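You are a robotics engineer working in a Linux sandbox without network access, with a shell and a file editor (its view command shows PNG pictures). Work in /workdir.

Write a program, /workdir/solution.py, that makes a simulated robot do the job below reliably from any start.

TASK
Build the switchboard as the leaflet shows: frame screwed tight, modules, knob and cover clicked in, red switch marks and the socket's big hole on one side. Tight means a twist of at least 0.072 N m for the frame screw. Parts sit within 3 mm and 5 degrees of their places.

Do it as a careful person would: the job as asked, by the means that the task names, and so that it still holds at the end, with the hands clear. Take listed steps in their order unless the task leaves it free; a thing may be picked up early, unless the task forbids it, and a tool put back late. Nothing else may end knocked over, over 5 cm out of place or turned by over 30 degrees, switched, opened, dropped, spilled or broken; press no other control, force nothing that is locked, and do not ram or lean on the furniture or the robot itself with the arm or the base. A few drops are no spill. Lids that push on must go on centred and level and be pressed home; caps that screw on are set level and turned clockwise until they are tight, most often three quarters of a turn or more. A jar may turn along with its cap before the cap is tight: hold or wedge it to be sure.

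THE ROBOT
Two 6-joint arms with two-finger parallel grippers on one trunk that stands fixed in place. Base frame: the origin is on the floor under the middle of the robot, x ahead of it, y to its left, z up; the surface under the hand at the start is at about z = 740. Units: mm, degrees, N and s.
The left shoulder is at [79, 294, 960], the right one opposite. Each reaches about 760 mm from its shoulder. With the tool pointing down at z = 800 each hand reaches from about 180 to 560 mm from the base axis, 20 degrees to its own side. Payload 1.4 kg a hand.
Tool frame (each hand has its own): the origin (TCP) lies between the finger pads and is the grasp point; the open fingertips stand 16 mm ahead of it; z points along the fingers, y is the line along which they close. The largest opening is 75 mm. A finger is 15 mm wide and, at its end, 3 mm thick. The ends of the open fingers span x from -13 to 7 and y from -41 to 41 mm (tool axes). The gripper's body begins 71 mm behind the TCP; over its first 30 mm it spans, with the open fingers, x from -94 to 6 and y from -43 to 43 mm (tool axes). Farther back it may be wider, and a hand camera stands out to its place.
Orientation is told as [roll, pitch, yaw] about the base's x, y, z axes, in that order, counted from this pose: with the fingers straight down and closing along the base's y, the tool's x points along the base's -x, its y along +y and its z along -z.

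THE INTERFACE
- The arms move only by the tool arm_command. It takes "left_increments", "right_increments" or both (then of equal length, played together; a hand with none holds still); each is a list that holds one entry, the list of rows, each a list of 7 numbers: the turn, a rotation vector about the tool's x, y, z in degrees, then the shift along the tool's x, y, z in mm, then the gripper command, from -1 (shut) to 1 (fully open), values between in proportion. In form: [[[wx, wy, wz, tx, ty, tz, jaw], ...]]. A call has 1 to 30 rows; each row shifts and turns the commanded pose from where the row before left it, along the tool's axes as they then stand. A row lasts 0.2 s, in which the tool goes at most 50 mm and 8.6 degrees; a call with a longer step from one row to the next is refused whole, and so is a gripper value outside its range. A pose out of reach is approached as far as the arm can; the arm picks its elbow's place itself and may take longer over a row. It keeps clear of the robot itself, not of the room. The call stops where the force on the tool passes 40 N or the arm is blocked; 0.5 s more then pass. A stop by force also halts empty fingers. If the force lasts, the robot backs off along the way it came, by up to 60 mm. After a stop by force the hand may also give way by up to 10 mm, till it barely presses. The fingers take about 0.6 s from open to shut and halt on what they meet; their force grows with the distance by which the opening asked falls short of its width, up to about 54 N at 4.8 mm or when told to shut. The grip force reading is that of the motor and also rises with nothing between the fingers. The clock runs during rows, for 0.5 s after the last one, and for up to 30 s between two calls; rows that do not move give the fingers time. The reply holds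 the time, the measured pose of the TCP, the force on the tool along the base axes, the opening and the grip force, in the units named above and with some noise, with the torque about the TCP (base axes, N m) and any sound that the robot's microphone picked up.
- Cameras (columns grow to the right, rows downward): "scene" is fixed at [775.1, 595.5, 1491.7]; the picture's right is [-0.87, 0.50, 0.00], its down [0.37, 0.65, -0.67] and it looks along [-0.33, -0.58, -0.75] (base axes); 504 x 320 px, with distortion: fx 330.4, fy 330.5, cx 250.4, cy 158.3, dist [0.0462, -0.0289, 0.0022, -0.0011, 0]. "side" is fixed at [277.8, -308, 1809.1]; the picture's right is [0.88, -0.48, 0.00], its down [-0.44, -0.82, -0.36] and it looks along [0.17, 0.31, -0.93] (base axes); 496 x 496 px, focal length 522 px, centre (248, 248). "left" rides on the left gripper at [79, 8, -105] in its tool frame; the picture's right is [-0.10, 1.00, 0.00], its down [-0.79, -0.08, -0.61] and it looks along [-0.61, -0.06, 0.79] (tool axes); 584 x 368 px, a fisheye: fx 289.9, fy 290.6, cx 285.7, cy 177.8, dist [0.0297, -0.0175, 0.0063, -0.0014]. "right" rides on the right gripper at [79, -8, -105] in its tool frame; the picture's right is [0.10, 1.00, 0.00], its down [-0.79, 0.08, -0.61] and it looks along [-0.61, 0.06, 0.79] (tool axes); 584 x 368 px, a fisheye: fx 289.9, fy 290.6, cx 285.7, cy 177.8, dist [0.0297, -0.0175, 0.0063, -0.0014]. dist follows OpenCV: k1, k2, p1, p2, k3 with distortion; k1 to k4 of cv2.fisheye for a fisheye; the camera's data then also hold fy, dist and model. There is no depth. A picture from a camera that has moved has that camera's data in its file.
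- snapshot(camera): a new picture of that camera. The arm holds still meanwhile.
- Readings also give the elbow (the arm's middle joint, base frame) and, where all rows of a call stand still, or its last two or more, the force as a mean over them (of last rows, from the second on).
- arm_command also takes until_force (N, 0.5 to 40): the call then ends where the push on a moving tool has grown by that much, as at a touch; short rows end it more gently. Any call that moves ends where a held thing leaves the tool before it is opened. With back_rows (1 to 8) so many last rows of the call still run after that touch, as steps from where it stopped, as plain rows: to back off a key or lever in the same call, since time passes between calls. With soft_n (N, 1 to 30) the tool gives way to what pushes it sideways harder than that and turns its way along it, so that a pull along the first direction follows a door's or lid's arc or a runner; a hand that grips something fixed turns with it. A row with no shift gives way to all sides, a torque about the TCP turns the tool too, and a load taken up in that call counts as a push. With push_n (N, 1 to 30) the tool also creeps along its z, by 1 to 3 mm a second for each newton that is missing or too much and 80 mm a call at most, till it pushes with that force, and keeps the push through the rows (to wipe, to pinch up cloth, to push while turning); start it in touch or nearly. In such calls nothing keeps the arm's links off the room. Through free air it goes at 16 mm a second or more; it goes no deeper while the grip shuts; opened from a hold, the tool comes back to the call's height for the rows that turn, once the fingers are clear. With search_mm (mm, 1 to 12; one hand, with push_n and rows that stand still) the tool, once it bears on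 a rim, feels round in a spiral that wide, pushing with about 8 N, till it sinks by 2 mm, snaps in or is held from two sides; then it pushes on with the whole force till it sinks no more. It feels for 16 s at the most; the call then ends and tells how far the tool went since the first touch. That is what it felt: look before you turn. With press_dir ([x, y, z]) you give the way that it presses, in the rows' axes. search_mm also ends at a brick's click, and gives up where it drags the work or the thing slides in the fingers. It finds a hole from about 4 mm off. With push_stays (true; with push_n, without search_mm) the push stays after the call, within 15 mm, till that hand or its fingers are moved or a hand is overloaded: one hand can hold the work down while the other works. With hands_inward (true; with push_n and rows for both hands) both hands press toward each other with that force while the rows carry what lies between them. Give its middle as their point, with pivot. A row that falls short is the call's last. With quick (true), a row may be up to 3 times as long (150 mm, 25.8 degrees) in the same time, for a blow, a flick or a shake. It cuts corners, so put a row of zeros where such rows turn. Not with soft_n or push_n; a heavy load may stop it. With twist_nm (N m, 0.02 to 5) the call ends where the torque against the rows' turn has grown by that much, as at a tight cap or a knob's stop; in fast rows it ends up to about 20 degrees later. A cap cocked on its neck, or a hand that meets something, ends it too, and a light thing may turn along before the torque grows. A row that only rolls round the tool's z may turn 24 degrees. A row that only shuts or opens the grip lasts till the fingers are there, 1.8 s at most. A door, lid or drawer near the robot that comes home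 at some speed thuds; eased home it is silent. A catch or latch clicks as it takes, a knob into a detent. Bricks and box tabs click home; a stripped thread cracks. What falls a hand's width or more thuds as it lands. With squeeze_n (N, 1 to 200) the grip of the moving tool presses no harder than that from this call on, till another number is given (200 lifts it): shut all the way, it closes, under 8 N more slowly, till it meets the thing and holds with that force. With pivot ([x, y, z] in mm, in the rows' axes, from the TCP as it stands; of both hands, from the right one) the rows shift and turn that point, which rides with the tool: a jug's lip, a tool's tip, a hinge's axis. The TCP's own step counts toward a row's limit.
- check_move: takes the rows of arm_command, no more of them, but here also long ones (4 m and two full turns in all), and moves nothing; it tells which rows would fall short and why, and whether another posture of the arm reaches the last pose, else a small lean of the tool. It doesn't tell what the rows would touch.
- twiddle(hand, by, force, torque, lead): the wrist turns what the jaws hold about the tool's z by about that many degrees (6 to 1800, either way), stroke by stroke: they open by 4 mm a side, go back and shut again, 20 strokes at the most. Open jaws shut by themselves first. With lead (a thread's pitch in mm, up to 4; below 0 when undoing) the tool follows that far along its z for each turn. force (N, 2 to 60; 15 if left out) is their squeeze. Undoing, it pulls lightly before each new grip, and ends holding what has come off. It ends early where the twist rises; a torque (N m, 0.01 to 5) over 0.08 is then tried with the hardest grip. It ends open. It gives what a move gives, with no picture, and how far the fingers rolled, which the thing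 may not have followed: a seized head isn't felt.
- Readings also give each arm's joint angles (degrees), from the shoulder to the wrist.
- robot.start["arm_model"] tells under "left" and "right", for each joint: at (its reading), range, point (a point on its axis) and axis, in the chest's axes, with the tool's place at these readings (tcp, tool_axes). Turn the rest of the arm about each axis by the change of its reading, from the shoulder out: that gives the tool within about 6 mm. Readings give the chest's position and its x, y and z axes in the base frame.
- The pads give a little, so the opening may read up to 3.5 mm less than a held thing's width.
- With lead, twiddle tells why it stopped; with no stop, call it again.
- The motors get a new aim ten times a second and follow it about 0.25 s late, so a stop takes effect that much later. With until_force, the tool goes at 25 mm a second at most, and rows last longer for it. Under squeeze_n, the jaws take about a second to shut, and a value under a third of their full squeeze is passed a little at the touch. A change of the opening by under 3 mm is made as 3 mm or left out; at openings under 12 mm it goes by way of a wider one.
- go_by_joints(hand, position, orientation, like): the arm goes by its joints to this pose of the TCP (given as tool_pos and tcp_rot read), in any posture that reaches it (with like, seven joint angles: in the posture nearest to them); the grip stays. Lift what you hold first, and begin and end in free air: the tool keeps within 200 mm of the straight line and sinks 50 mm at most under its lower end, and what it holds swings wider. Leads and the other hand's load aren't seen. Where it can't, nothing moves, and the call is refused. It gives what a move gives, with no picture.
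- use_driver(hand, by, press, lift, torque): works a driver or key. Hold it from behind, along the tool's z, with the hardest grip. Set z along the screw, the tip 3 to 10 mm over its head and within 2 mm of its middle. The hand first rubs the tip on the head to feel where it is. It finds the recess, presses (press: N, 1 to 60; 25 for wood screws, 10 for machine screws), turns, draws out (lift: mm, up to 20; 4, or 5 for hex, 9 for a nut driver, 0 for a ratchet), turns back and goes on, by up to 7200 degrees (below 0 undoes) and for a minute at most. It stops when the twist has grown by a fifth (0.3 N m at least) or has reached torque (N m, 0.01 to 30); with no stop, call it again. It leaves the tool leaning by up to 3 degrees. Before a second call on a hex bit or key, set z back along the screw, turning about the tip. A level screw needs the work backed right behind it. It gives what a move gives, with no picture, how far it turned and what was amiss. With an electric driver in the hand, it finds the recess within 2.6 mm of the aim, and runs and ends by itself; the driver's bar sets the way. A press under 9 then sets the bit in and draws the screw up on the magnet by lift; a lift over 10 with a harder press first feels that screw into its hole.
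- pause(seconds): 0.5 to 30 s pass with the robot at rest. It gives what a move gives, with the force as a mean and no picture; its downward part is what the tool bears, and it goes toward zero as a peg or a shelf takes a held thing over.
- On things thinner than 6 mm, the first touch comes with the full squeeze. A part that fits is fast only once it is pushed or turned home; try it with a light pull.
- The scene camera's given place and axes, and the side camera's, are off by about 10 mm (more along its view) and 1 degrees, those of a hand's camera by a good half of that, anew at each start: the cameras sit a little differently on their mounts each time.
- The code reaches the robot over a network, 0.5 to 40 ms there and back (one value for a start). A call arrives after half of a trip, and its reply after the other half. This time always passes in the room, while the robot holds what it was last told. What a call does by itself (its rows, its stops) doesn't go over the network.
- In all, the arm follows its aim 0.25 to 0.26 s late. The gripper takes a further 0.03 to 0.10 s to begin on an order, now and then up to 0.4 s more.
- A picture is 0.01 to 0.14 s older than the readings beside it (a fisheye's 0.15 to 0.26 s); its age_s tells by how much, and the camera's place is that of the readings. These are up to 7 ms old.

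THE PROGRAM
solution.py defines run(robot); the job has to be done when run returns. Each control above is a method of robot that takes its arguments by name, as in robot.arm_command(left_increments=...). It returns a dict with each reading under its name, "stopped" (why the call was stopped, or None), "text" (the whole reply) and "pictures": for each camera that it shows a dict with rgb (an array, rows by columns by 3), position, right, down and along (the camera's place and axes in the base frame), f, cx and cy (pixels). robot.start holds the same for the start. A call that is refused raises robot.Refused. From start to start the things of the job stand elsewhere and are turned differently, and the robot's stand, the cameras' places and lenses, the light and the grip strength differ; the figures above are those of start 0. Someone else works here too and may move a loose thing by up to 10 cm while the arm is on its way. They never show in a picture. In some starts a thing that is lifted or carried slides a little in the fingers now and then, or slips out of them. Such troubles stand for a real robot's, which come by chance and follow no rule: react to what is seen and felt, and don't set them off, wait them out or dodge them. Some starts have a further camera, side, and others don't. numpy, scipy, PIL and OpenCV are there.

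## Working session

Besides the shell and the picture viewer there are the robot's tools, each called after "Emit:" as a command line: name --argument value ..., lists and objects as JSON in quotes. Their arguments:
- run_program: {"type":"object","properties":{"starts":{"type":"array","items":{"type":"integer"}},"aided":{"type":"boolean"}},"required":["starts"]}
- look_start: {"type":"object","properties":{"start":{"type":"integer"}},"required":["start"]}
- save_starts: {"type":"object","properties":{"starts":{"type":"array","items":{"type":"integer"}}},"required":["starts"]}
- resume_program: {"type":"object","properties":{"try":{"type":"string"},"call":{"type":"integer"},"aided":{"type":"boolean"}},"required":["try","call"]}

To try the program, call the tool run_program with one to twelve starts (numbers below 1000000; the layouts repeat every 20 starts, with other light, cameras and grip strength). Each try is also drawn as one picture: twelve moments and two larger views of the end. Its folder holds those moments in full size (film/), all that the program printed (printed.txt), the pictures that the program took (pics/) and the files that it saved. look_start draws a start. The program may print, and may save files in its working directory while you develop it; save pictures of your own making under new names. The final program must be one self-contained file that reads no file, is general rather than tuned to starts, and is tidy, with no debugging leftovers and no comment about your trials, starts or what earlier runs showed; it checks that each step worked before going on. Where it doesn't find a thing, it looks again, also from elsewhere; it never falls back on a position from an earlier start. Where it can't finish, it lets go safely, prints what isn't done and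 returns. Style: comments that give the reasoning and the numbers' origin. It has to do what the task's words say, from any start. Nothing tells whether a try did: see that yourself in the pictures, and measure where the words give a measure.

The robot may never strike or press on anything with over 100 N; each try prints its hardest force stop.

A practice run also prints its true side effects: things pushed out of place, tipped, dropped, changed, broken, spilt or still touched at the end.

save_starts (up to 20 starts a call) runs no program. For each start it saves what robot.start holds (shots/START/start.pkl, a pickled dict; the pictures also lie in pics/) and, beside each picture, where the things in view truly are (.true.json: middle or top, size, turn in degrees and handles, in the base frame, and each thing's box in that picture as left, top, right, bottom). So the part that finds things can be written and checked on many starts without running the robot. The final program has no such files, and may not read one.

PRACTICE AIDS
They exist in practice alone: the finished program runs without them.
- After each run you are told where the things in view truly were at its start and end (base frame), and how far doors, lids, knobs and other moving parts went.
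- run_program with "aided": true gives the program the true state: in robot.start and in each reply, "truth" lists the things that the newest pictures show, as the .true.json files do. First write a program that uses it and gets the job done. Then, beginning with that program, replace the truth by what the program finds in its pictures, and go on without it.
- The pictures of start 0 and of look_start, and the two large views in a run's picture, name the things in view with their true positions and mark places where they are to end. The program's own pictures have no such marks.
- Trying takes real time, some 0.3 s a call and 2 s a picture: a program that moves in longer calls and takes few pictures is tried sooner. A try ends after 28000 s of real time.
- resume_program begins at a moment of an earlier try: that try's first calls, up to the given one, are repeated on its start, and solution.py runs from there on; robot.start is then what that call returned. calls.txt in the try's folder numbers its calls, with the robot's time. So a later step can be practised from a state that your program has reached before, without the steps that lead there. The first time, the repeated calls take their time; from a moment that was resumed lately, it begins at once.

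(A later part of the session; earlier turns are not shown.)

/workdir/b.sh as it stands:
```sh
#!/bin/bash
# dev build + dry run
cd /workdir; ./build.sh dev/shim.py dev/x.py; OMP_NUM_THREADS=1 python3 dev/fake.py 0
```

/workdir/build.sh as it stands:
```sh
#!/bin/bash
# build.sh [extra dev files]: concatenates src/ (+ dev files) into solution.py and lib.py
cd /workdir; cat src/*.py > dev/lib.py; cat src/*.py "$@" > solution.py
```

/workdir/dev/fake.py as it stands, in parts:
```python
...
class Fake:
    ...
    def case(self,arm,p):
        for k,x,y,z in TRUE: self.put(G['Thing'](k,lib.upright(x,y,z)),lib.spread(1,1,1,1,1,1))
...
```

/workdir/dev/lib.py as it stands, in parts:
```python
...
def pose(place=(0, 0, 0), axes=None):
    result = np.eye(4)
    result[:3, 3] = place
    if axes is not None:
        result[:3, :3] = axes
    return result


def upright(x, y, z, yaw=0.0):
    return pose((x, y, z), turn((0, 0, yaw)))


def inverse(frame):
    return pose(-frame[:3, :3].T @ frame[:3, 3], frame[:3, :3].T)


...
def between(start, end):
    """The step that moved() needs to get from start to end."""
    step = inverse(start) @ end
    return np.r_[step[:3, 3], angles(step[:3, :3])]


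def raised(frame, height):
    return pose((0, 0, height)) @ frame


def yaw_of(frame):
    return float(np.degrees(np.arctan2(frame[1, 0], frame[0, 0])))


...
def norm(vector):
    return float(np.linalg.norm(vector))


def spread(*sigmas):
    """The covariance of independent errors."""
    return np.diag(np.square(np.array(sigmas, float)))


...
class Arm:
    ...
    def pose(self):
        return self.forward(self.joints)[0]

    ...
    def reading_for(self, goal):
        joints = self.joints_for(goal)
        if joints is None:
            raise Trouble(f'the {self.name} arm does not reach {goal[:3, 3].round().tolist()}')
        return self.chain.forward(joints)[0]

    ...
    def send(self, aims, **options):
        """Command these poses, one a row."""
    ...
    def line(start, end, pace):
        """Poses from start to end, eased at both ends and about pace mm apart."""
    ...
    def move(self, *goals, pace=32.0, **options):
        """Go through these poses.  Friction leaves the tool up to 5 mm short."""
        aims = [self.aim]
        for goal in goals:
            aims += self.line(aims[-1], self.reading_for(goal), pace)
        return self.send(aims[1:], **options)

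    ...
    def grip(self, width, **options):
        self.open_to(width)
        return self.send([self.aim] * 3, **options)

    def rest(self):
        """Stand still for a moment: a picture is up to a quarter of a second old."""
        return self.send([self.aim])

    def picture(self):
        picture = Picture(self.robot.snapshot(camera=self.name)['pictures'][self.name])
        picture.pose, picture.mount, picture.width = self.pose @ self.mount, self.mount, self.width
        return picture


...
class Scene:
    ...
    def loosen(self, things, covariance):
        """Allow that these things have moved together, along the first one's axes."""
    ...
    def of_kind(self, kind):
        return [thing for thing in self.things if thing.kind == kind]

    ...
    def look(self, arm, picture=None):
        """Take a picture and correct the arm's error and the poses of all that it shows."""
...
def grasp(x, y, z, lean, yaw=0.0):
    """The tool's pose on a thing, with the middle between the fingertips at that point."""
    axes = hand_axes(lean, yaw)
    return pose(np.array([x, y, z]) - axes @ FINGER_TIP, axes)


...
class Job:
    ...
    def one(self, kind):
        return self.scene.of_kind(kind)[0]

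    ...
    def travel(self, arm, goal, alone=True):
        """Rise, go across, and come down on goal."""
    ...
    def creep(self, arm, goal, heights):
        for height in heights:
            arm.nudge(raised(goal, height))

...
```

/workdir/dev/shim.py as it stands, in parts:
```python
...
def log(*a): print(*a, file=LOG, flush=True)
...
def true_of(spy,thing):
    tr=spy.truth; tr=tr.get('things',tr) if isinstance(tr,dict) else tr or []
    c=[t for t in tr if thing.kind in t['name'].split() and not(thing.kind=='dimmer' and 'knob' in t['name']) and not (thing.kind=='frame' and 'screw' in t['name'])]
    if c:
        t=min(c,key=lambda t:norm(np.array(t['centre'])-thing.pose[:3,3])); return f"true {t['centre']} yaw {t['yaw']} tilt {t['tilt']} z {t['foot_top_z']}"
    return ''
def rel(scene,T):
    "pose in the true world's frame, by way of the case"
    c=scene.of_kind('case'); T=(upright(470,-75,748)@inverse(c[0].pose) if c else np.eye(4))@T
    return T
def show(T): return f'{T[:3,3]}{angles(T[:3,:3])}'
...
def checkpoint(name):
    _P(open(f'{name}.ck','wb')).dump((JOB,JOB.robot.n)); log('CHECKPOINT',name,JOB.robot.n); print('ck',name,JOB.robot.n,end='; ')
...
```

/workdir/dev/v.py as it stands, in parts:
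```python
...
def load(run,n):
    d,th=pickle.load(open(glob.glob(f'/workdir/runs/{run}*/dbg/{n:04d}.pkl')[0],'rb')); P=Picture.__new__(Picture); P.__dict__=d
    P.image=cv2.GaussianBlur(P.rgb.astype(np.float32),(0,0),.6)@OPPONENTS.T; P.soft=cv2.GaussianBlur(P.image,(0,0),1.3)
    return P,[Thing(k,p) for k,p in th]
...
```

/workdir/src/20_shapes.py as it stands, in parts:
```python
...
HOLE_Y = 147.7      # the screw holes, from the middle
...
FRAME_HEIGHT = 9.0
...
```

View /workdir/start0/pics/000_side.png

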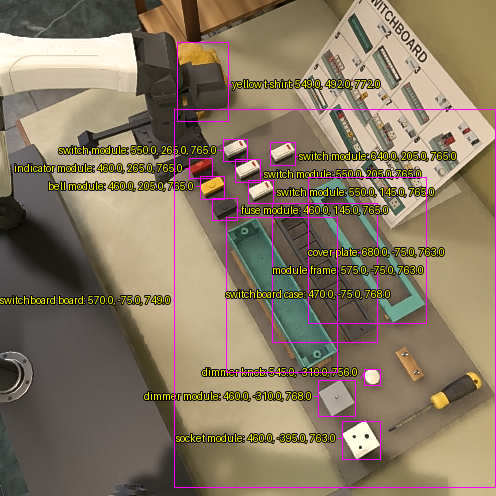

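```bash
cd /workdir; ls runs/017_start0; sed 's/\] cas:.*/]/' runs/017_start0/log.txt | cut -c1-200 | tail -32
```

```text
calls.txt
data.pkl
dbg
film
film.png
grip.ck
log.txt
pics
printed.txt
solution.py
t4.ck
141 r 3 tip [ 471.2 -219.6  792.9] lag [-0.9 -0.7 -0.2] F [1.6 0.4 0.4] Tz 0.07 w 22.2 g 0.2  
142 r 29 tip [ 471.9 -225.1  793. ] lag [-1.2  0.1  3. ] F [ 0.3  0.4 -0.1] Tz -0.09 w 22.2 g 0.0  
   back [ 0.8 -1.1  3.1 -0.1 -0.5  0.2]
143 r 1 tip [ 471.9 -224.8  793.1] lag [-1.2 -0.2  3. ] F [ 3.   1.2 -0.4] Tz -0.01 w 22.2 g 0.1  
144 LOOK right [-0.1 -0.   0.  -0.  -0.  -0. ]
     moved screw [-0.  -0.2 -0.9 -0.2 -0.2 -0.1] [ 470.  -222.7  776.9][-0.   0.  -0.1] true [470.0, -223.0, 789.0] yaw 179.0 tilt 0 z [778.0, 800.0]
scr [ 470.  -222.7  776.9][-0.   0.  -0.1] true [470.0, -223.0, 789.0] yaw 179.0 tilt 0 z [778.0, 800.0] frame [469.9 -75.2 782.7][-0.1  0.4 -0.2]
145 r 1 tip [ 471.6 -225.4  795.3] lag [-2.1  0.1  2.8] F [ 6.3  2.7 -1.6] Tz -0.03 w 22.2 g 0.0 miss [ 0.9 -0.3  0.2][ 0.1  0.  -0. ] 
146 r 1 tip [ 470.3 -225.4  793.2] lag [-1.6  0.4  2.7] F [2.4 1.  0.8] Tz -0.03 w 22.2 g 0.1 miss [-0.4 -0.4  0.1][0.1 0.2 0.1] 
147 r 1 tip [ 469.5 -224.8  793.1] lag [-0.3  0.2  2.7] F [-6.2 -3.2 -0.2] Tz 0.06 w 22.2 g 0.0 miss [-1.3  0.2 -0. ][ 0.1 -0.3  0.1] 
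148 r 3 tip [ 470.6 -225.1  794.3] lag [-1.5  0.5  1.5] F [0.1 0.9 0.6] Tz 0.01 w 8.0 g 19.1  {'squeeze_n': 15}
149 r 29 tip [ 469.8 -219.1  793.3] lag [ 0.4 -1.2 -0.7] F [7.2 0.6 0.4] Tz 0.06 w 8.0 g 19.2  
   end [ 1.  -0.8 -0.6  0.6  0.5 -0.3]
150 r 3 tip [ 469.9 -220.2  793. ] lag [ 0.3 -0.1 -0.4] F [-0.4 -0.3  0.2] Tz -0.03 w 22.0 g 0.0  
151 r 29 tip [ 471.5 -224.2  794. ] lag [-0.8 -0.8  2.1] F [ 6.1  2.5 -1.2] Tz -0.09 w 22.0 g 0.0  
   back [-0.2 -1.1  2.1  0.  -0.3  0.1]
152 r 1 tip [ 471.3 -224.6  793.6] lag [-0.6 -0.5  2.5] F [2.3 0.8 0. ] Tz -0.05 w 22.0 g 0.0  
153 LOOK right [-0.   0.  -0.1 -0.  -0.  -0. ]
scr [ 470.1 -222.7  776.8][ 0.  -0.  -0.1] true [470.0, -224.0, 788.0] yaw -49.0 tilt 0 z [777.0, 799.0] frame [469.9 -75.2 782.7][-0.1  0.4 -0.2]
154 r 1 tip [ 471.  -225.6  794.5] lag [-0.8  0.1  3.1] F [ 2.7  1.4 -0.3] Tz -0.02 w 22.0 g 0.1 miss [ 0.3 -0.6 -0.6][0.2 0.2 0.1] 
155 r 1 tip [ 471.3 -225.2  793.8] lag [-1.4  0.2  2.4] F [ 3.6 -0.1  0.6] Tz 0.03 w 22.0 g 0.2 miss [ 0.5 -0.1  0.8][-0.  -0.3 -0. ] 
156 r 1 tip [ 470.9 -225.6  793.6] lag [-1.5  0.7  1.9] F [0. 0. 0.] Tz 0.0 w 22.0 g 0.2 miss [ 0.2 -0.5  0.5][-0.1 -0.1 -0. ] 
157 r 3 tip [ 471.3 -225.6  794.3] lag [-2.   0.7  1.2] F [ 0.1 -0.2  0.1] Tz 0.01 w 8.2 g 13.5  {'squeeze_n': 15}
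158 r 29 tip [ 470.4 -220.   793.6] lag [-0.3 -0.4 -1. ] F [ 7.1 -0.2  1.5] Tz 0.07 w 8.2 g 14.1  
   end [ 0.4  0.1 -0.9  0.7  0.5 -0.5]
159 r 3 tip [ 469.8 -219.3  791.7] lag [ 0.4 -1.1  0.8] F [ 2.  -0.2 -0.2] Tz 0.06 w 22.2 g 0.1  
160 r 29 tip [ 471.3 -225.9  793.1] lag [-0.6  0.9  2.9] F [-2.2 -0.6  0. ] Tz -0.06 w 22.2 g 0.1  
   back [ 1.1 -0.1  2.9 -0.2 -0.3  0.5]
161 r 1 tip [ 471.2 -225.5  793.2] lag [-0.5  0.5  2.8] F [ 2.3  0.5 -0.1] Tz -0.05 w 22.2 g 0.1  
162 LOOK right [-0.1 -0.   0.   0.   0.  -0. ]
scr [ 470.1 -222.6  776.5][ 0.1  0.1 -0.1] true [470.0, -224.0, 788.0] yaw 84.0 tilt 0 z [777.0, 799.0] frame [469.8 -75.2 782.7][-0.1  0.4 -0.2]
CHECKPOINT t4 162
```

```bash
cd /workdir; cat > dev/x.py <<'EOF'
RESUME='017_start0/t4.ck'
def steps(job):
    a=job.right; sc=job.scene; frame=job.one('frame'); case=job.one('case')
    scr=min(sc.of_kind('screw'),key=lambda t:norm(t.pose[:3,3]-frame.pose[:3,3]))
    hole=lambda z: frame.pose@upright(0,-HOLE_Y,FRAME_HEIGHT+z)
    def tell(): log('scr',show(rel(sc,scr.pose)),true_of(a.robot,scr),'frame',show(rel(sc,frame.pose)))
    goal=lambda yaw,z=1.0: hole(0)@upright(0,0,0,yaw)@grasp(-2.5,0,z,0)
    hi,lo=120,-110
    def arc(y0,y1,z0,z1):
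        n=int(np.ceil(abs(y1-y0)/8))
        return [a.reading_for(goal(y,z)) for y,z in zip(np.linspace(y0,y1,n+1)[1:],np.linspace(z0,z1,n+1)[1:])]
    for k in range(8):
        job.creep(a,goal(hi,.6),(0,0))
        a.grip(0,squeeze_n=10)
        a.send(arc(hi,lo,.6,0.3)); log('   end',between(goal(lo,.6),a.pose))
        a.grip(22)
        a.send(arc(lo,hi,3,3)); log('   back',between(goal(hi,3),a.pose))
        a.rest(); sc.loosen([case,frame,scr],spread(.7,.7,0,0,0,.2)); sc.loosen([scr],spread(.1,.1,.7,.1,.1,.1)); sc.look(a); tell()
        checkpoint(f't{5+k}')
EOF
./b.sh
```

```text
ck t5 170; ck t6 178; ck t7 186; ck t8 194; ck t9 202; ck t10 210; ck t11 218; ck t12 226; real 2 s
fake ok
```

Emit:
resume_program --try "017_start0" --call 162 --aided true

```text
start 0: the program ran to its end; ended at 408 s after 64 calls; force stops 0; side effects: none; picture: runs/018_start0/film.png
truly, at the start (base frame, mm): module frame middle [575.0, -75.0, 763.0], turned -90.0 degrees; fuse module middle [460.0, 145.0, 765.0], turned -90.0 degrees; indicator module middle [460.0, 265.0, 765.0], turned -90.0 degrees; switch module middle [550.0, 145.0, 765.0], turned -90.0 degrees; switch module middle [550.0, 205.0, 765.0], turned -90.0 degrees; switch module middle [550.0, 265.0, 765.0], turned -90.0 degrees; switch module middle [640.0, 205.0, 765.0], turned -90.0 degrees; bell module middle [460.0, 205.0, 765.0], turned -90.0 degrees; dimmer module middle [460.0, -310.0, 768.0], turned -90.0 degrees; socket module middle [460.0, -395.0, 763.0], turned -90.0 degrees; dimmer knob middle [545.0, -310.0, 756.0], turned -90.0 degrees; cover plate middle [680.0, -75.0, 763.0], turned -90.0 degrees; switchboard case middle [470.0, -75.0, 768.0], turned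 -90.0 degrees; yellow t-shirt middle [549.0, 492.0, 772.0], its own corners (two of the hem, then the upper outer ends) [[545.0, 571.0, 741.0], [553.0, 499.0, 741.0], [451.0, 443.0, 741.0], [626.0, 547.0, 741.0]], the middle of its top edge [526.0, 408.0, 745.0], 20% lying open; switchboard board middle [570.0, -75.0, 749.0], turned -90.0 degrees
truly, at the end (base frame, mm): module frame middle [471.0, -76.0, 787.0], turned -90.0 degrees; frame screw middle [470.0, -223.0, 785.0], turned -92.0 degrees; frame screw middle [625.0, -345.0, 759.0], turned -90.0 degrees; fuse module middle [460.0, 145.0, 765.0], turned -90.0 degrees; indicator module middle [460.0, 265.0, 765.0], turned -90.0 degrees; switch module middle [550.0, 145.0, 765.0], turned -90.0 degrees; switch module middle [550.0, 205.0, 765.0], turned -90.0 degrees; switch module middle [550.0, 265.0, 765.0], turned -90.0 degrees; switch module middle [640.0, 205.0, 765.0], turned -90.0 degrees; bell module middle [460.0, 205.0, 765.0], turned -90.0 degrees; dimmer module middle [460.0, -310.0, 768.0], turned -90.0 degrees; socket module middle [460.0, -395.0, 763.0], turned -90.0 degrees; dimmer knob middle [545.0, -310.0, 756.0], turned -90.0 degrees; cover plate middle [680.0, -75.0, 763.0], turned -90.0 degrees; switchboard case middle [470.0, -75.0, 768.0], turned -90.0 degrees; switchboard board middle [570.0, -75.0, 749.0], turned -90.0 degrees
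ck t5 170; ck t6 178; ck t7 186; ck t8 194; ck t9 202; ck t10 210; ck t11 218; ck t12 226; real 245 s
```

```bash
cd /workdir; grep -E "^scr|TEXT|r 29" runs/018_start0/log.txt | cut -c1-150; cat runs/018_start0/printed.txt | tail -5; python3 - <<'EOF'
import pickle
d=pickle.load(open('shots/0/start.pkl','rb')); print(d.keys())
EOF
ls shots/0 shots/0/pics; python3 -c "
import json;d=json.load(open('/workdir/shots/0/pics/000_side.true.json'))
for t in (d if isinstance(d,list) else d['things']): print(t)" | cut -c1-400 | head -20
```

```text
166 r 29 tip [ 470.4 -219.9  792.5] lag [-0.2 -0.4 -0.1] F [ 4.5 -0.3  0.7] Tz 0.07 w 8.0 g 33.4  
168 r 29 tip [ 472.  -224.9  792. ] lag [-1.2 -0.1  3. ] F [ 4.   0.  -1.8] Tz -0.05 w 21.8 g 0.0  
scr [ 470.1 -222.6  775.9][ 0.1  0.  -0.1] true [470.0, -224.0, 787.0] yaw -146.0 tilt 0 z [776.0, 798.0] frame [469.8 -75.2 782.7][-0.1  0.4 -0.1]
174 r 29 tip [ 470.8 -219.4  792.6] lag [-0.6 -0.9 -0.3] F [ 7.   0.6 -0.5] Tz 0.08 w 8.0 g 35.7  
176 r 29 tip [ 471.9 -225.2  792.8] lag [-1.2  0.1  2.2] F [ 2.2  0.8 -1.6] Tz -0.07 w 21.8 g 0.0  
scr [ 470.1 -222.6  775.5][ 0.1  0.1 -0.1] true [470.0, -224.0, 787.0] yaw -14.0 tilt 0 z [776.0, 798.0] frame [469.8 -75.2 782.7][-0.1  0.4 -0.1]
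182 r 29 tip [ 470.6 -220.2  791.3] lag [-0.4 -0.1  1. ] F [-4.1  0.2  0.4] Tz 0.12 w 8.0 g 35.8  
184 r 29 tip [ 472.3 -224.2  792.1] lag [-1.5 -0.8  2.9] F [ 5.1  2.1 -0.3] Tz -0.09 w 21.8 g 0.0  
scr [ 470.1 -222.5  774.9][ 0.2  0.1 -0.1] true [470.0, -224.0, 786.0] yaw 116.0 tilt 0 z [775.0, 797.0] frame [469.8 -75.2 782.7][-0.1  0.4 -0.1]
190 r 29 tip [ 471.2 -218.7  792.3] lag [-0.9 -1.6 -0.1] F [ 2.8 -0.1  0.9] Tz 0.04 w 7.6 g 36.9  
192 r 29 tip [ 471.9 -225.   792.7] lag [-1.1 -0.   2.3] F [ 4.5  1.6 -1.6] Tz -0.1 w 21.6 g 0.1  
scr [ 470.1 -222.5  774.1][ 0.2  0.  -0.1] true [471.0, -224.0, 786.0] yaw -113.0 tilt 0 z [775.0, 797.0] frame [469.8 -75.2 782.7][-0.1  0.4 -0.1]
198 r 29 tip [ 470.2 -219.5  792.2] lag [ 0.2 -0.8  0.1] F [ 6.3  1.  -0.1] Tz 0.07 w 7.8 g 25.3  
200 r 29 tip [ 472.2 -225.5  792.2] lag [-1.3  0.6  2.8] F [-0.6  0.6  0. ] Tz -0.04 w 21.8 g 0.0  
scr [ 470.1 -222.5  773.7][ 0.2 -0.1 -0.1] true [470.0, -224.0, 785.0] yaw 15.0 tilt 0 z [774.0, 796.0] frame [469.8 -75.2 782.7][-0.1  0.4 -0.1]
206 r 29 tip [ 469.7 -219.2  791.7] lag [ 0.5 -1.1  0.4] F [5.4 0.1 1.3] Tz 0.05 w 7.6 g 22.8  
208 r 29 tip [ 471.4 -224.7  792.2] lag [-0.6 -0.3  2.7] F [ 4.8  1.4 -0.5] Tz -0.07 w 21.6 g 0.1  
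scr [ 470.1 -222.4  773.3][ 0.2 -0.1 -0.1] true [470.0, -224.0, 785.0] yaw -85.0 tilt 0 z [774.0, 796.0] frame [469.8 -75.2 782.7][-0.1  0.4 -0.1]
214 r 29 tip [ 469.2 -220.2  791.9] lag [ 1.1 -0.1  0.2] F [ 4.5 -0.5  0.5] Tz 0.08 w 7.6 g 26.4  
216 r 29 tip [ 471.8 -224.6  792.2] lag [-0.9 -0.4  2.7] F [-5.4 -1.5  0.7] Tz -0.08 w 21.6 g 0.2  
scr [ 470.1 -222.4  773.3][ 0.2 -0.2 -0.1] true [469.0, -224.0, 785.0] yaw -87.0 tilt 0 z [774.0, 796.0] frame [469.8 -75.2 782.7][-0.1  0.4 -0.1]
222 r 29 tip [ 469.8 -221.5  792.1] lag [0.6 1.2 0.1] F [-3.3  0.   1.9] Tz 0.12 w 7.6 g 38.2  
224 r 29 tip [ 471.7 -224.8  792.3] lag [-0.9 -0.2  2.6] F [ 3.8  1.2 -1. ] Tz -0.03 w 21.6 g 0.0  
scr [ 470.2 -222.4  772.7][ 0.2 -0.2 -0. ] true [470.0, -223.0, 785.0] yaw -92.0 tilt 0 z [774.0, 796.0] frame [469.8 -75.2 782.7][-0.1  0.4 -0.1]
ck t5 170; ck t6 178; ck t7 186; ck t8 194; ck t9 202; ck t10 210; ck t11 218; ck t12 226; real 245 s
dict_keys(['stopped', 'text', 'time_s', 'left_tool_pos', 'left_tcp_rot', 'left_force', 'left_wrist_torque', 'left_grip_width', 'left_finger_force', 'left_joint angles', 'left_elbow', 'right_tool_pos', 'right_tcp_rot', 'right_force', 'right_wrist_torque', 'right_grip_width', 'right_finger_force', 'right_joint angles', 'right_elbow', 'chest position', 'chest axes', 'pictures', 'arm_model'])
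shots/0:
pics
start.pkl

shots/0/pics:
000_left.json
000_left.png
000_left.true.json
000_right.json
000_right.png
000_right.true.json
000_scene.json
000_scene.png
000_scene.true.json
000_side.json
000_side.png
000_side.true.json
{'name': 'module frame', 'centre': [575.0, -75.0, 763.0], 'size': [314.0, 62.0, 10.0], 'yaw': -90.0, 'tilt': 0, 'foot_top_z': [758.0, 768.0], 'box': [272, 203, 377, 342]}
{'name': 'fuse module', 'centre': [460.0, 145.0, 765.0], 'size': [24.0, 50.0, 34.0], 'yaw': -90.0, 'tilt': 0, 'foot_top_z': [748.0, 782.0], 'box': [212, 198, 237, 220]}
{'name': 'indicator module', 'centre': [460.0, 265.0, 765.0], 'size': [24.0, 50.0, 34.0], 'yaw': -90.0, 'tilt': 0, 'foot_top_z': [748.0, 781.0], 'box': [189, 158, 212, 178]}
{'name': 'switch module', 'centre': [550.0, 145.0, 765.0], 'size': [24.0, 50.0, 34.0], 'yaw': -90.0, 'tilt': 0, 'foot_top_z': [748.0, 782.0], 'box': [248, 180, 273, 203]}
{'name': 'switch module', 'centre': [550.0, 205.0, 765.0], 'size': [24.0, 50.0, 34.0], 'yaw': -90.0, 'tilt': 0, 'foot_top_z': [748.0, 782.0], 'box': [235, 159, 260, 182]}
{'name': 'switch module', 'centre': [550.0, 265.0, 765.0], 'size': [24.0, 50.0, 34.0], 'yaw': -90.0, 'tilt': 0, 'foot_top_z': [748.0, 782.0], 'box': [223, 139, 247, 161]}
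{'name': 'switch module', 'centre': [640.0, 205.0, 765.0], 'size': [24.0, 50.0, 34.0], 'yaw': -90.0, 'tilt': 0, 'foot_top_z': [748.0, 782.0], 'box': [270, 142, 295, 165]}
{'name': 'bell module', 'centre': [460.0, 205.0, 765.0], 'size': [24.0, 50.0, 34.0], 'yaw': -90.0, 'tilt': 0, 'foot_top_z': [748.0, 782.0], 'box': [200, 176, 224, 199]}
{'name': 'dimmer module', 'centre': [460.0, -310.0, 768.0], 'size': [49.0, 50.0, 41.0], 'yaw': -90.0, 'tilt': 0, 'foot_top_z': [748.0, 789.0], 'box': [318, 380, 355, 416]}
{'name': 'socket module', 'centre': [460.0, -395.0, 763.0], 'size': [49.0, 50.0, 31.0], 'yaw': -90.0, 'tilt': 0, 'foot_top_z': [748.0, 779.0], 'box': [342, 421, 380, 459]}
{'name': 'dimmer knob', 'centre': [545.0, -310.0, 756.0], 'size': [28.0, 28.0, 16.0], 'yaw': -90.0, 'tilt': 0, 'foot_top_z': [748.0, 764.0], 'box': [364, 369, 380, 385]}
{'name': 'cover plate', 'centre': [680.0, -75.0, 763.0], 'size': [332.0, 80.0, 11.0], 'yaw': -90.0, 'tilt': 0, 'foot_top_z': [758.0, 769.0], 'box': [308, 177, 426, 323]}
{'name': 'switchboard case', 'centre': [470.0, -75.0, 768.0], 'size': [324.0, 72.0, 40.0], 'yaw': -90.0, 'tilt': 0, 'foot_top_z': [748.0, 788.0], 'box': [226, 217, 337, 372]}
{'name': 'yellow t-shirt', 'centre': [549.0, 492.0, 772.0], 'corners': [[432.0, 445.0, 748.0], [505.0, 393.0, 742.0], [649.0, 563.0, 743.0], [600.0, 593.0, 744.0]], 'top_z': 851.0, 'own_corners': [[545.0, 571.0, 741.0], [553.0, 499.0, 741.0], [451.0, 443.0, 741.0], [626.0, 547.0, 741.0]], 'lies_open': 0.2, 'neck': [526.0, 408.0, 745.0], 'box': [177, 42, 228, 121]}
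{'name': 'switchboard board', 'centre': [570.0, -75.0, 749.0], 'size': [760.0, 340.0, 18.0], 'yaw': -90.0, 'tilt': 0, 'foot_top_z': [740.0, 758.0], 'box': [174, 109, 495, 487]}
```

```bash
cd /workdir
cat > dev/x.py <<'EOF'
RESUME='018_start0/t8.ck'
def steps(job):
    a=job.right; sc=job.scene; frame=job.one('frame'); case=job.one('case')
    scr=min(sc.of_kind('screw'),key=lambda t:norm(t.pose[:3,3]-frame.pose[:3,3]))
    hole=lambda z: frame.pose@upright(0,-HOLE_Y,FRAME_HEIGHT+z)
    goal=lambda yaw,z=1.0: hole(0)@upright(0,0,0,yaw)@grasp(-2.5,0,z,0)
    def yaw(): return yaw_of(inverse(hole(0))@a.pose@inverse(grasp(0,0,0,0)))
    def tell(): a.picture(); log('scr',true_of(a.robot,scr),'hand yaw %.1f'%yaw())
    hi,lo=120,-110
    def arc(y0,y1,z0,z1,st=8):
        n=int(np.ceil(abs(y1-y0)/st))
        return [a.reading_for(goal(y,z)) for y,z in zip(np.linspace(y0,y1,n+1)[1:],np.linspace(z0,z1,n+1)[1:])]
    for k,(sq,tw) in enumerate(((15,.04),(15,.04),(15,.07),(15,.1),(200,.13),(200,.16),(200,.2),(200,.3))):
        job.creep(a,goal(hi,.6),(0,0))
        a.grip(0,squeeze_n=sq); a.grip(0)
        e=lo if k<2 else 40
        r=a.send(arc(hi,e,.6,0.3,8 if k<2 else 4),twist_nm=tw); log('   stopped',r['stopped']); tell()
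        a.grip(22); a.rest()
        if r['stopped']: a.aim=a.reading
        a.send(arc(yaw(),hi,3,3)); log('   back',between(goal(hi,3),a.pose))
EOF
./b.sh
```

```text
real 2 s
fake ok
```

Emit:
resume_program --try "018_start0" --call 194 --aided true

```text
start 0: the program ran to its end; ended at 441 s after 54 calls; force stops 0; side effects: none; picture: runs/019_start0/film.png
truly, at the start (base frame, mm): module frame middle [575.0, -75.0, 763.0], turned -90.0 degrees; fuse module middle [460.0, 145.0, 765.0], turned -90.0 degrees; indicator module middle [460.0, 265.0, 765.0], turned -90.0 degrees; switch module middle [550.0, 145.0, 765.0], turned -90.0 degrees; switch module middle [550.0, 205.0, 765.0], turned -90.0 degrees; switch module middle [550.0, 265.0, 765.0], turned -90.0 degrees; switch module middle [640.0, 205.0, 765.0], turned -90.0 degrees; bell module middle [460.0, 205.0, 765.0], turned -90.0 degrees; dimmer module middle [460.0, -310.0, 768.0], turned -90.0 degrees; socket module middle [460.0, -395.0, 763.0], turned -90.0 degrees; dimmer knob middle [545.0, -310.0, 756.0], turned -90.0 degrees; cover plate middle [680.0, -75.0, 763.0], turned -90.0 degrees; switchboard case middle [470.0, -75.0, 768.0], turned -90.0 degrees; yellow t-shirt middle [549.0, 492.0, 772.0], its own corners (two of the hem, then the upper outer ends) [[545.0, 571.0, 741.0], [553.0, 499.0, 741.0], [451.0, 443.0, 741.0], [626.0, 547.0, 741.0]], the middle of its top edge [526.0, 408.0, 745.0], 20% lying open; switchboard board middle [570.0, -75.0, 749.0], turned -90.0 degrees
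truly, at the end (base frame, mm): module frame middle [470.0, -75.0, 787.0], turned -90.0 degrees; frame screw middle [469.0, -223.0, 785.0], turned -104.0 degrees; frame screw middle [625.0, -345.0, 759.0], turned -90.0 degrees; fuse module middle [460.0, 145.0, 765.0], turned -90.0 degrees; indicator module middle [460.0, 265.0, 765.0], turned -90.0 degrees; switch module middle [550.0, 145.0, 765.0], turned -90.0 degrees; switch module middle [550.0, 205.0, 765.0], turned -90.0 degrees; switch module middle [550.0, 265.0, 765.0], turned -90.0 degrees; switch module middle [640.0, 205.0, 765.0], turned -90.0 degrees; bell module middle [460.0, 205.0, 765.0], turned -90.0 degrees; dimmer module middle [460.0, -310.0, 768.0], turned -90.0 degrees; socket module middle [460.0, -395.0, 763.0], turned -90.0 degrees; dimmer knob middle [545.0, -310.0, 756.0], turned -90.0 degrees; cover plate middle [680.0, -75.0, 763.0], turned -90.0 degrees; switchboard case middle [470.0, -75.0, 768.0], turned -90.0 degrees; switchboard board middle [570.0, -75.0, 749.0], turned -90.0 degrees
robot.arm_command(**{f'{self.name}_increments': [rows]}, **options))
              ~~~~~~~~~~~~~~~~~~~~~~^^^^^^^^^^^^^^^^^^^^^^^^^^^^^^^^^^^^^^^^^^^^^^^^^^
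  File "solution.py", line 1269, in g
    s.n+=1; r=f(**kw); s.last=r
              ~^^^^^^
           ~~~~~~~~~~~~^^
Refused: row 1 steps farther than a row can; nothing moved

real 203 s
```

```bash
cd /workdir; grep -vE "r 1 " runs/019_start0/log.txt | cut -c1-230
```

```text
197 r 3 tip [ 471.  -225.8  792.8] lag [-1.3  0.4  2.7] F [-0.9 -1.   0.5] Tz 0.0 w 7.6 g 24.3  {'squeeze_n': 15}
198 r 3 tip [ 471.  -225.8  792.8] lag [-1.3  0.4  2.7] F [-0.9 -0.6  0.6] Tz -0.01 w 7.6 g 24.4  
199 r 29 tip [ 469.9 -218.6  791.8] lag [ 0.4 -1.6  0.3] F [ 5.4 -0.8  0.9] Tz 0.08 w 7.6 g 25.5  {'twist_nm': 0.04}
   stopped None
scr true [470.0, -224.0, 785.0] yaw 14.0 tilt 0 z [774.0, 796.0] hand yaw -109.4
201 r 3 tip [ 470.5 -218.9  791.2] lag [-0.2 -1.4  1. ] F [ 1.4 -0.2  0.2] Tz 0.03 w 21.6 g 0.1  
203 r 29 tip [ 472.5 -224.7  791.9] lag [-1.7 -0.3  3.1] F [3.5 0.1 0. ] Tz -0.06 w 21.6 g 0.0  
   back [ 0.6 -1.7  3.1  0.  -0.3  0.5]
206 r 3 tip [ 471.3 -225.4  793.2] lag [-1.8  0.8  1.9] F [-0.8 -0.8  0.2] Tz 0.02 w 7.8 g 19.3  {'squeeze_n': 15}
207 r 3 tip [ 471.3 -225.4  793.2] lag [-1.8  0.8  1.9] F [-1.3 -1.   0.3] Tz 0.0 w 7.8 g 19.1  
208 r 29 tip [ 470.1 -219.3  791.9] lag [ 0.3 -1.   0.3] F [3.8 0.6 1.5] Tz 0.13 w 7.8 g 18.6  {'twist_nm': 0.04}
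   stopped None
scr true [471.0, -223.0, 785.0] yaw -79.0 tilt 0 z [774.0, 796.0] hand yaw -109.3
210 r 3 tip [ 469.9 -219.4  791.8] lag [ 0.4 -0.9  0.4] F [ 1.6 -0.5 -0.2] Tz 0.08 w 21.6 g 0.2  
212 r 29 tip [ 472.4 -225.   792. ] lag [-1.5 -0.   3. ] F [ 5.1  2.2 -0.6] Tz -0.1 w 21.6 g 0.0  
   back [ 0.8 -1.4  3.   0.  -0.3  0.2]
215 r 3 tip [ 471.2 -225.2  793. ] lag [-1.7  0.1  2.7] F [-1.1  0.2  0.4] Tz -0.02 w 7.6 g 19.7  {'squeeze_n': 15}
216 r 3 tip [ 471.2 -225.2  793. ] lag [-1.7  0.1  2.7] F [-1.5 -0.3  0.3] Tz -0.02 w 7.6 g 18.8  
217 r 20 tip [ 467.2 -223.8  793.4] lag [ 0.4 -0.7 -1.1] F [-10.9  -2.9   0.4] Tz 0.1 w 7.8 g 18.5  {'twist_nm': 0.07}
   stopped None
scr true [470.0, -224.0, 785.0] yaw -80.0 tilt 0 z [774.0, 796.0] hand yaw 40.7
219 r 3 tip [ 468.5 -224.4  793.3] lag [-0.8 -0.1 -0.9] F [-0.9 -0.1  0.3] Tz 0.08 w 21.6 g 0.0  
221 r 10 tip [ 471.6 -224.4  792.3] lag [-0.7 -0.5  2.7] F [ 5.5  1.1 -0.9] Tz -0.07 w 21.6 g 0.1  
   back [-0.1 -0.9  2.7  0.1 -0.3  0.5]
224 r 3 tip [ 471.5 -225.4  793.4] lag [-1.8 -0.1  1.6] F [ 0.  -0.1  0.3] Tz 0.0 w 7.6 g 21.0  {'squeeze_n': 15}
225 r 3 tip [ 471.5 -225.4  793.4] lag [-1.8 -0.1  1.6] F [-0.2 -0.2  0.5] Tz -0.01 w 7.6 g 21.6  
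226 r 20 tip [ 467.3 -225.   793.6] lag [ 0.3  0.5 -1.3] F [-1.1  0.1  0.2] Tz 0.08 w 7.6 g 21.4  {'twist_nm': 0.1}
   stopped None
scr true [470.0, -223.0, 785.0] yaw -80.0 tilt 0 z [774.0, 796.0] hand yaw 40.5
228 r 3 tip [ 467.9 -224.5  793.5] lag [-0.2  0.1 -1.1] F [-2.4  0.  -0.2] Tz 0.06 w 21.6 g 0.1  
230 r 10 tip [ 471.8 -224.9  792.6] lag [-1.  -0.1  2.4] F [-2.3 -0.8  0.6] Tz -0.08 w 21.6 g 0.1  
   back [ 0.4 -1.   2.4 -0.1 -0.3  0.6]
233 r 3 tip [ 471.2 -225.3  792.8] lag [-1.2  0.2  2.3] F [-0.1  0.1 -0.6] Tz 0.02 w 7.2 g 53.7  {'squeeze_n': 200}
234 r 3 tip [ 471.1 -225.3  792.8] lag [-1.2  0.2  2.3] F [ 1.  -0.6  0. ] Tz 0.01 w 7.2 g 53.9  
235    TEXT stopped in row 20 (right hand): the torque grew by the amount asked; the commanded pose is now the measured one
235 r 20 tip [ 467.3 -224.2  793.3] lag [ 0.3 -0.7 -0.9] F [-0.1 -0.4  1. ] Tz -0.02 w 7.6 g 54.0  {'twist_nm': 0.13}
   stopped stopped in row 20 (right hand): the torque grew by the amount asked; the commanded pose is now the measured one
scr true [469.0, -223.0, 785.0] yaw -100.0 tilt 0 z [774.0, 796.0] hand yaw 45.6
237 r 3 tip [ 467.3 -223.8  793.2] lag [ 0.  -0.3  0.1] F [-0.4 -0.3  0. ] Tz 0.02 w 22.4 g 0.1  
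239 r 10 tip [ 470.8 -226.4  793.3] lag [-0.   1.3  1.7] F [ 5.2  1.8 -0.5] Tz -0.04 w 22.4 g 0.0  
   back [ 1.2  0.6  1.7 -0.3 -0.2 -0.1]
242 r 3 tip [ 470.7 -224.9  792.4] lag [0.7 1.9 2.3] F [1.7 0.2 0.3] Tz -0.01 w 7.2 g 53.8  {'squeeze_n': 200}
243 r 3 tip [ 470.6 -224.9  792.4] lag [0.8 1.9 2.3] F [ 2.  -0.2 -0.1] Tz 0.01 w 7.2 g 53.9  
244 r 20 tip [ 467.  -224.   792.5] lag [ 0.6 -0.6 -0.2] F [-10.1  -2.8  -0.2] Tz 0.24 w 7.6 g 54.0  {'twist_nm': 0.16}
   stopped None
scr true [469.0, -223.0, 785.0] yaw -104.0 tilt 0 z [774.0, 796.0] hand yaw 41.7
246 r 3 tip [ 468.1 -223.6  792.7] lag [-0.4 -0.9 -0.3] F [ 1.2 -0.2  0.8] Tz 0.07 w 22.4 g 0.1  
Traceback (most recent call last):
  File "solution.py", line 1325, in run
    try: steps(JOB)
         ~~~~~^^^^^
  File "solution.py", line 1347, in steps
    a.send(arc(yaw(),hi,3,3)); log('   back',between(goal(hi,3),a.pose))
    ~~~~~~^^^^^^^^^^^^^^^^^^^
  File "solution.py", line 1290, in send
    sent=aims[-1]; r=_send(self,aims,**o)
                     ~~~~~^^^^^^^^^^^^^^^
  File "solution.py", line 722, in send
    self.take(self.robot.arm_command(**{f'{self.name}_increments': [rows]}, **options))
              ~~~~~~~~~~~~~~~~~~~~~~^^^^^^^^^^^^^^^^^^^^^^^^^^^^^^^^^^^^^^^^^^^^^^^^^^
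  File "solution.py", line 1269, in g
    s.n+=1; r=f(**kw); s.last=r
              ~^^^^^^
Refused: row 1 steps farther than a row can; nothing moved
```

```bash
cd /workdir
cat > dev/k1.py <<'EOF'
import pickle,glob,numpy as np,sys
np.set_printoptions(precision=2,suppress=True,linewidth=200)
D=[]
for f in sys.argv[1:]:
    d=pickle.load(open(f,'rb')); D+=d
X=np.array([np.radians(d[2]-d[3]) for d in D])
Y=np.array([ (d[4][:3].T/1000*180/np.pi)@d[5]+d[4][3:].T@d[6] for d in D])
st=np.array([d[7] for d in D])
print(len(D),st.sum())
for j in range(6):
    for m in (st,~st):
        A=np.c_[X[m,j],np.ones(m.sum())]; c=np.linalg.lstsq(A,Y[m,j],rcond=None)[0]
        print(j,'K,c',c,'res %.2f'%np.std(A@c-Y[m,j]),'sd lag deg %.2f mean %.2f'%(np.degrees(X[m,j].std()),np.degrees(X[m,j].mean())),'sd tau %.2f'%Y[m,j].std(),end=' | ')
    print()
EOF
ls runs/*/data.pkl; python3 dev/k1.py runs/018_start0/data.pkl; grep -n "push_n" runs/015_start0/log.txt runs/016_start0/log.txt | cut -c1-260 | head; grep TEXT runs/015_start0/log.txt runs/016_start0/log.txt | cut -c1-300 | head
```

```text
runs/017_start0/data.pkl
runs/018_start0/data.pkl
runs/019_start0/data.pkl
56 40
0 K,c [22.62 -0.15] res 0.24 sd lag deg 0.07 mean 0.20 sd tau 0.24 | 0 K,c [36.77 -0.13] res 0.30 sd lag deg 0.12 mean 0.19 sd tau 0.31 | 
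1 K,c [28.88  0.11] res 0.35 sd lag deg 0.14 mean -0.51 sd tau 0.36 | 1 K,c [-62.73  -0.9 ] res 0.54 sd lag deg 0.12 mean -0.47 sd tau 0.56 | 
2 K,c [-42.3   -0.19] res 0.67 sd lag deg 0.24 mean 0.32 sd tau 0.69 | 2 K,c [-91.34  -0.25] res 1.18 sd lag deg 0.22 mean 0.43 sd tau 1.23 | 
3 K,c [ 4.98 -0.31] res 0.47 sd lag deg 0.31 mean 0.12 sd tau 0.47 | 3 K,c [25.21 -0.59] res 0.85 sd lag deg 0.39 mean -0.13 sd tau 0.87 | 
4 K,c [-4.86  0.05] res 0.08 sd lag deg 0.14 mean 0.42 sd tau 0.08 | 4 K,c [ 7.68 -0.07] res 0.08 sd lag deg 0.22 mean 0.49 sd tau 0.09 | 
5 K,c [ 4.79 -0.04] res 0.09 sd lag deg 0.29 mean 0.06 sd tau 0.09 | 5 K,c [ 3.96 -0.02] res 0.17 sd lag deg 0.57 mean 0.31 sd tau 0.18 | 
runs/015_start0/log.txt:10:107 r 3 tip [ 472.9 -224.7  791.3] lag [-3.2  0.6 13.7] F [-1.  -0.1 12.4] w 8.0 g 31.7  {'push_n': 8, 'search_mm': 3, 'press_dir': [0.4665615602263358, 0.031780837358217705, 0.8839175803749904]}
runs/015_start0/log.txt:107    TEXT the right tool went since the first touch: [0.3, 0.1, -0.6]
```

```bash
cd /workdir; cat > dev/x.py <<'EOF'
RESUME='018_start0/t12.ck'
def steps(job):
    a=job.right; sc=job.scene; frame=job.one('frame'); case=job.one('case')
    a.move(raised(a.pose,30)); a.grip(0,squeeze_n=200)
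    for (x,y,z,lean,yaw,push) in ((-45,-215,0,0,0,(0,0,-6)),(75,-180,0,25,0,(0,0,-6)),(75,-180,0,25,0,(-2,2,-6)),(-60,-20,0,10,60,(2,0,-6))):
        g=case.pose@grasp(x,y,z,lean,yaw)
        job.travel(a,raised(g,15)); job.creep(a,g,(8,3,0)); start=a.aim
        for k in range(10):
            nxt=pose(push)@a.aim
            a.send([nxt]); a.send([nxt]*3)
            if a.force[2]>24 or a.reply['stopped']: break
        a.send(a.line(a.aim,raised(start,10),12))
EOF
./b.sh
```

```text
real 1 s
fake ok
```

Emit:
resume_program --try "018_start0" --call 226 --aided true

```text
start 0: the program ran to its end; ended at 422 s after 9 calls; force stops 1, the hardest at 42 N; side effects: switch dimmer7 is still touched; picture: runs/020_start0/film.png
truly, at the start (base frame, mm): module frame middle [575.0, -75.0, 763.0], turned -90.0 degrees; fuse module middle [460.0, 145.0, 765.0], turned -90.0 degrees; indicator module middle [460.0, 265.0, 765.0], turned -90.0 degrees; switch module middle [550.0, 145.0, 765.0], turned -90.0 degrees; switch module middle [550.0, 205.0, 765.0], turned -90.0 degrees; switch module middle [550.0, 265.0, 765.0], turned -90.0 degrees; switch module middle [640.0, 205.0, 765.0], turned -90.0 degrees; bell module middle [460.0, 205.0, 765.0], turned -90.0 degrees; dimmer module middle [460.0, -310.0, 768.0], turned -90.0 degrees; socket module middle [460.0, -395.0, 763.0], turned -90.0 degrees; dimmer knob middle [545.0, -310.0, 756.0], turned -90.0 degrees; cover plate middle [680.0, -75.0, 763.0], turned -90.0 degrees; switchboard case middle [470.0, -75.0, 768.0], turned -90.0 degrees; yellow t-shirt middle [549.0, 492.0, 772.0], its own corners (two of the hem, then the upper outer ends) [[545.0, 571.0, 741.0], [553.0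, 499.0, 741.0], [451.0, 443.0, 741.0], [626.0, 547.0, 741.0]], the middle of its top edge [526.0, 408.0, 745.0], 20% lying open; switchboard board middle [570.0, -75.0, 749.0], turned -90.0 degrees
truly, at the end (base frame, mm): module frame middle [471.0, -76.0, 787.0], turned -90.0 degrees; frame screw middle [470.0, -223.0, 785.0], turned -92.0 degrees; frame screw middle [625.0, -345.0, 759.0], turned -90.0 degrees; fuse module middle [460.0, 145.0, 765.0], turned -90.0 degrees; indicator module middle [460.0, 265.0, 765.0], turned -90.0 degrees; switch module middle [550.0, 145.0, 765.0], turned -90.0 degrees; switch module middle [550.0, 205.0, 765.0], turned -90.0 degrees; switch module middle [550.0, 265.0, 765.0], turned -90.0 degrees; switch module middle [640.0, 205.0, 765.0], turned -90.0 degrees; bell module middle [460.0, 205.0, 765.0], turned -90.0 degrees; dimmer module middle [461.0, -310.0, 768.0], turned -91.0 degrees; socket module middle [460.0, -395.0, 763.0], turned -90.0 degrees; dimmer knob middle [545.0, -310.0, 756.0], turned -90.0 degrees; cover plate middle [680.0, -75.0, 763.0], turned -90.0 degrees; switchboard case middle [470.0, -75.0, 768.0], turned -90.0 degrees; cross screwdriver middle [620.0, -410.0, 763.0], turned -180.0 degrees
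robot.arm_command(**{f'{self.name}_increments': [rows]}, **options))
              ~~~~~~~~~~~~~~~~~~~~~~^^^^^^^^^^^^^^^^^^^^^^^^^^^^^^^^^^^^^^^^^^^^^^^^^^
  File "solution.py", line 1269, in g
    s.n+=1; r=f(**kw); s.last=r
              ~^^^^^^
           ~~~~~~~~~~~~^^
Refused: row 1 steps farther than a row can; nothing moved

real 20 s
```

```bash
cd /workdir; grep -vE "r 1 " runs/020_start0/log.txt | cut -c1-130; python3 dev/k1.py runs/020_start0/data.pkl
```

```text
228 r 3 tip [ 473.1 -224.6  820.5] lag [-1.8 -0.5  1.7] F [-0.1  0.3 -0.1] Tz -0.01 w 0.0 g 41.4  {'squeeze_n': 200}
229 r 22 tip [ 426.6 -288.8  816.8] lag [-1.6 -1.2  3. ] F [ 3.3  0.4 -0.6] Tz 0.03 w 0.0 g 41.8  
230 r 2 tip [ 427.4 -288.4  776.9] lag [ -2.4  -1.5 -13.8] F [0.8 0.2 9. ] Tz 0.05 w 0.0 g 41.9  
231 r 5 tip [ 426.9 -288.4  776.4] lag [ -4.5  -3.  -34.1] F [-1.5 -1.1 16.4] Tz 0.03 w 0.0 g 42.3 miss [ 1.7  1.6 20.5][ 0.5 -0.3
232 r 6 tip [ 426.7 -288.9  775.9] lag [ -6.6  -4.2 -58.9] F [-3.4  0.6 27.6] Tz 0.03 w 0.0 g 42.3 miss [ 1.6  1.1 24.9][ 0.4  0.1
233 r 6 tip [ 422.9 -289.   770.9] lag [ -4.9  -5.5 -81.9] F [-5.8 -0.1 38.2] Tz -0.02 w 0.0 g 41.3 miss [-1.8  0.8 22.8][ 0.2  1.
234    TEXT stops so far: 1, the hardest at 42 N | stopped in row 1 (right hand): the force on the tool passed its limit at 42 N (
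Traceback (most recent call last):
  File "solution.py", line 1325, in run
    try: steps(JOB)
         ~~~~~^^^^^
  File "solution.py", line 1337, in steps
    a.send([nxt]); a.send([nxt]*3)
                   ~~~~~~^^^^^^^^^
  File "solution.py", line 1290, in send
    sent=aims[-1]; r=_send(self,aims,**o)
                     ~~~~~^^^^^^^^^^^^^^^
  File "solution.py", line 722, in send
    self.take(self.robot.arm_command(**{f'{self.name}_increments': [rows]}, **options))
              ~~~~~~~~~~~~~~~~~~~~~~^^^^^^^^^^^^^^^^^^^^^^^^^^^^^^^^^^^^^^^^^^^^^^^^^^
  File "solution.py", line 1269, in g
    s.n+=1; r=f(**kw); s.last=r
              ~^^^^^^
Refused: row 1 steps farther than a row can; nothing moved

8 3
0 K,c [43.5   0.04] res 0.01 sd lag deg 0.12 mean 0.04 sd tau 0.09 | 0 K,c [234.86   0.24] res 0.20 sd lag deg 0.02 mean -0.05 sd tau 0.22 | 
1 K,c [-2.67  0.03] res 0.03 sd lag deg 5.35 mean 3.29 sd tau 0.25 | 1 K,c [-71.31  -1.3 ] res 0.26 sd lag deg 3.60 mean 4.11 sd tau 4.48 | 
2 K,c [-2.76 -0.02] res 0.04 sd lag deg 2.12 mean 1.69 sd tau 0.11 | 2 K,c [-54.24  -0.71] res 0.25 sd lag deg 1.37 mean 2.20 sd tau 1.32 | 
3 K,c [-0.57 -0.08] res 0.05 sd lag deg 8.19 mean -5.47 sd tau 0.09 | 3 K,c [-15.6   -0.56] res 0.14 sd lag deg 5.01 mean -5.98 sd tau 1.37 | 
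4 K,c [ 1.28 -0.06] res 0.00 sd lag deg 0.89 mean 0.84 sd tau 0.02 | 4 K,c [-5.46  0.06] res 0.10 sd lag deg 0.50 mean 1.00 sd tau 0.11 | 
5 K,c [ 8.05 -0.  ] res 0.01 sd lag deg 0.07 mean 0.08 sd tau 0.01 | 5 K,c [-13.67   0.06] res 0.03 sd lag deg 0.10 mean 0.34 sd tau 0.04 | 
```

```bash
cd /workdir; cat > dev/x.py <<'EOF'
RESUME='018_start0/t12.ck'
def steps(job):
    a=job.right; sc=job.scene; frame=job.one('frame'); case=job.one('case')
    a.move(raised(a.pose,30)); a.grip(0,squeeze_n=200)
    for (x,y,z,lean,yaw,push) in ((-22,-147,9.5,0,0,(0,0,-8)),(-22,-147,9.5,25,0,(0,0,-8)),(-22,-147,9.5,25,0,(-2,2.5,-8)),(-22,147,9.5,30,10,(2,-1,-8))):
        g=frame.pose@grasp(x,y,z,lean,yaw)
        job.travel(a,raised(g,15)); job.creep(a,g,(8,3,0)); start=a.aim
        for k in range(8):
            nxt=pose(push)@a.aim
            a.send([nxt]); a.send([a.aim]*3)
            if a.force[2]>24 or a.reply['stopped']: break
        a.send(a.line(a.aim,raised(start,10),12))
EOF
./b.sh
```

```text
real 0 s
fake ok
```

Emit:
resume_program --try "018_start0" --call 226 --aided true

```text
start 0: the program ran to its end; ended at 493 s after 81 calls; force stops 0; side effects: none; picture: runs/021_start0/film.png
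truly, at the start (base frame, mm): module frame middle [575.0, -75.0, 763.0], turned -90.0 degrees; fuse module middle [460.0, 145.0, 765.0], turned -90.0 degrees; indicator module middle [460.0, 265.0, 765.0], turned -90.0 degrees; switch module middle [550.0, 145.0, 765.0], turned -90.0 degrees; switch module middle [550.0, 205.0, 765.0], turned -90.0 degrees; switch module middle [550.0, 265.0, 765.0], turned -90.0 degrees; switch module middle [640.0, 205.0, 765.0], turned -90.0 degrees; bell module middle [460.0, 205.0, 765.0], turned -90.0 degrees; dimmer module middle [460.0, -310.0, 768.0], turned -90.0 degrees; socket module middle [460.0, -395.0, 763.0], turned -90.0 degrees; dimmer knob middle [545.0, -310.0, 756.0], turned -90.0 degrees; cover plate middle [680.0, -75.0, 763.0], turned -90.0 degrees; switchboard case middle [470.0, -75.0, 768.0], turned -90.0 degrees; yellow t-shirt middle [549.0, 492.0, 772.0], its own corners (two of the hem, then the upper outer ends) [[545.0, 571.0, 741.0], [553.0, 499.0, 741.0], [451.0, 443.0, 741.0], [626.0, 547.0, 741.0]], the middle of its top edge [526.0, 408.0, 745.0], 20% lying open; switchboard board middle [570.0, -75.0, 749.0], turned -90.0 degrees
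truly, at the end (base frame, mm): module frame middle [472.0, -74.0, 787.0], turned -90.0 degrees; frame screw middle [471.0, -222.0, 785.0], turned -92.0 degrees; frame screw middle [626.0, -345.0, 759.0], turned -90.0 degrees; fuse module middle [461.0, 145.0, 765.0], turned -90.0 degrees; indicator module middle [461.0, 265.0, 765.0], turned -90.0 degrees; switch module middle [551.0, 145.0, 765.0], turned -90.0 degrees; switch module middle [551.0, 205.0, 765.0], turned -90.0 degrees; switch module middle [551.0, 265.0, 765.0], turned -90.0 degrees; switch module middle [641.0, 205.0, 765.0], turned -90.0 degrees; bell module middle [461.0, 205.0, 765.0], turned -90.0 degrees; dimmer module middle [461.0, -310.0, 768.0], turned -90.0 degrees; socket module middle [461.0, -395.0, 763.0], turned -90.0 degrees; dimmer knob middle [546.0, -310.0, 756.0], turned -90.0 degrees; cover plate middle [681.0, -75.0, 763.0], turned -90.0 degrees; switchboard case middle [471.0, -74.0, 768.0], turned -90.0 degrees; switchboard board middle [571.0, -75.0, 749.0], turned -90.0 degrees
real 179 s
```

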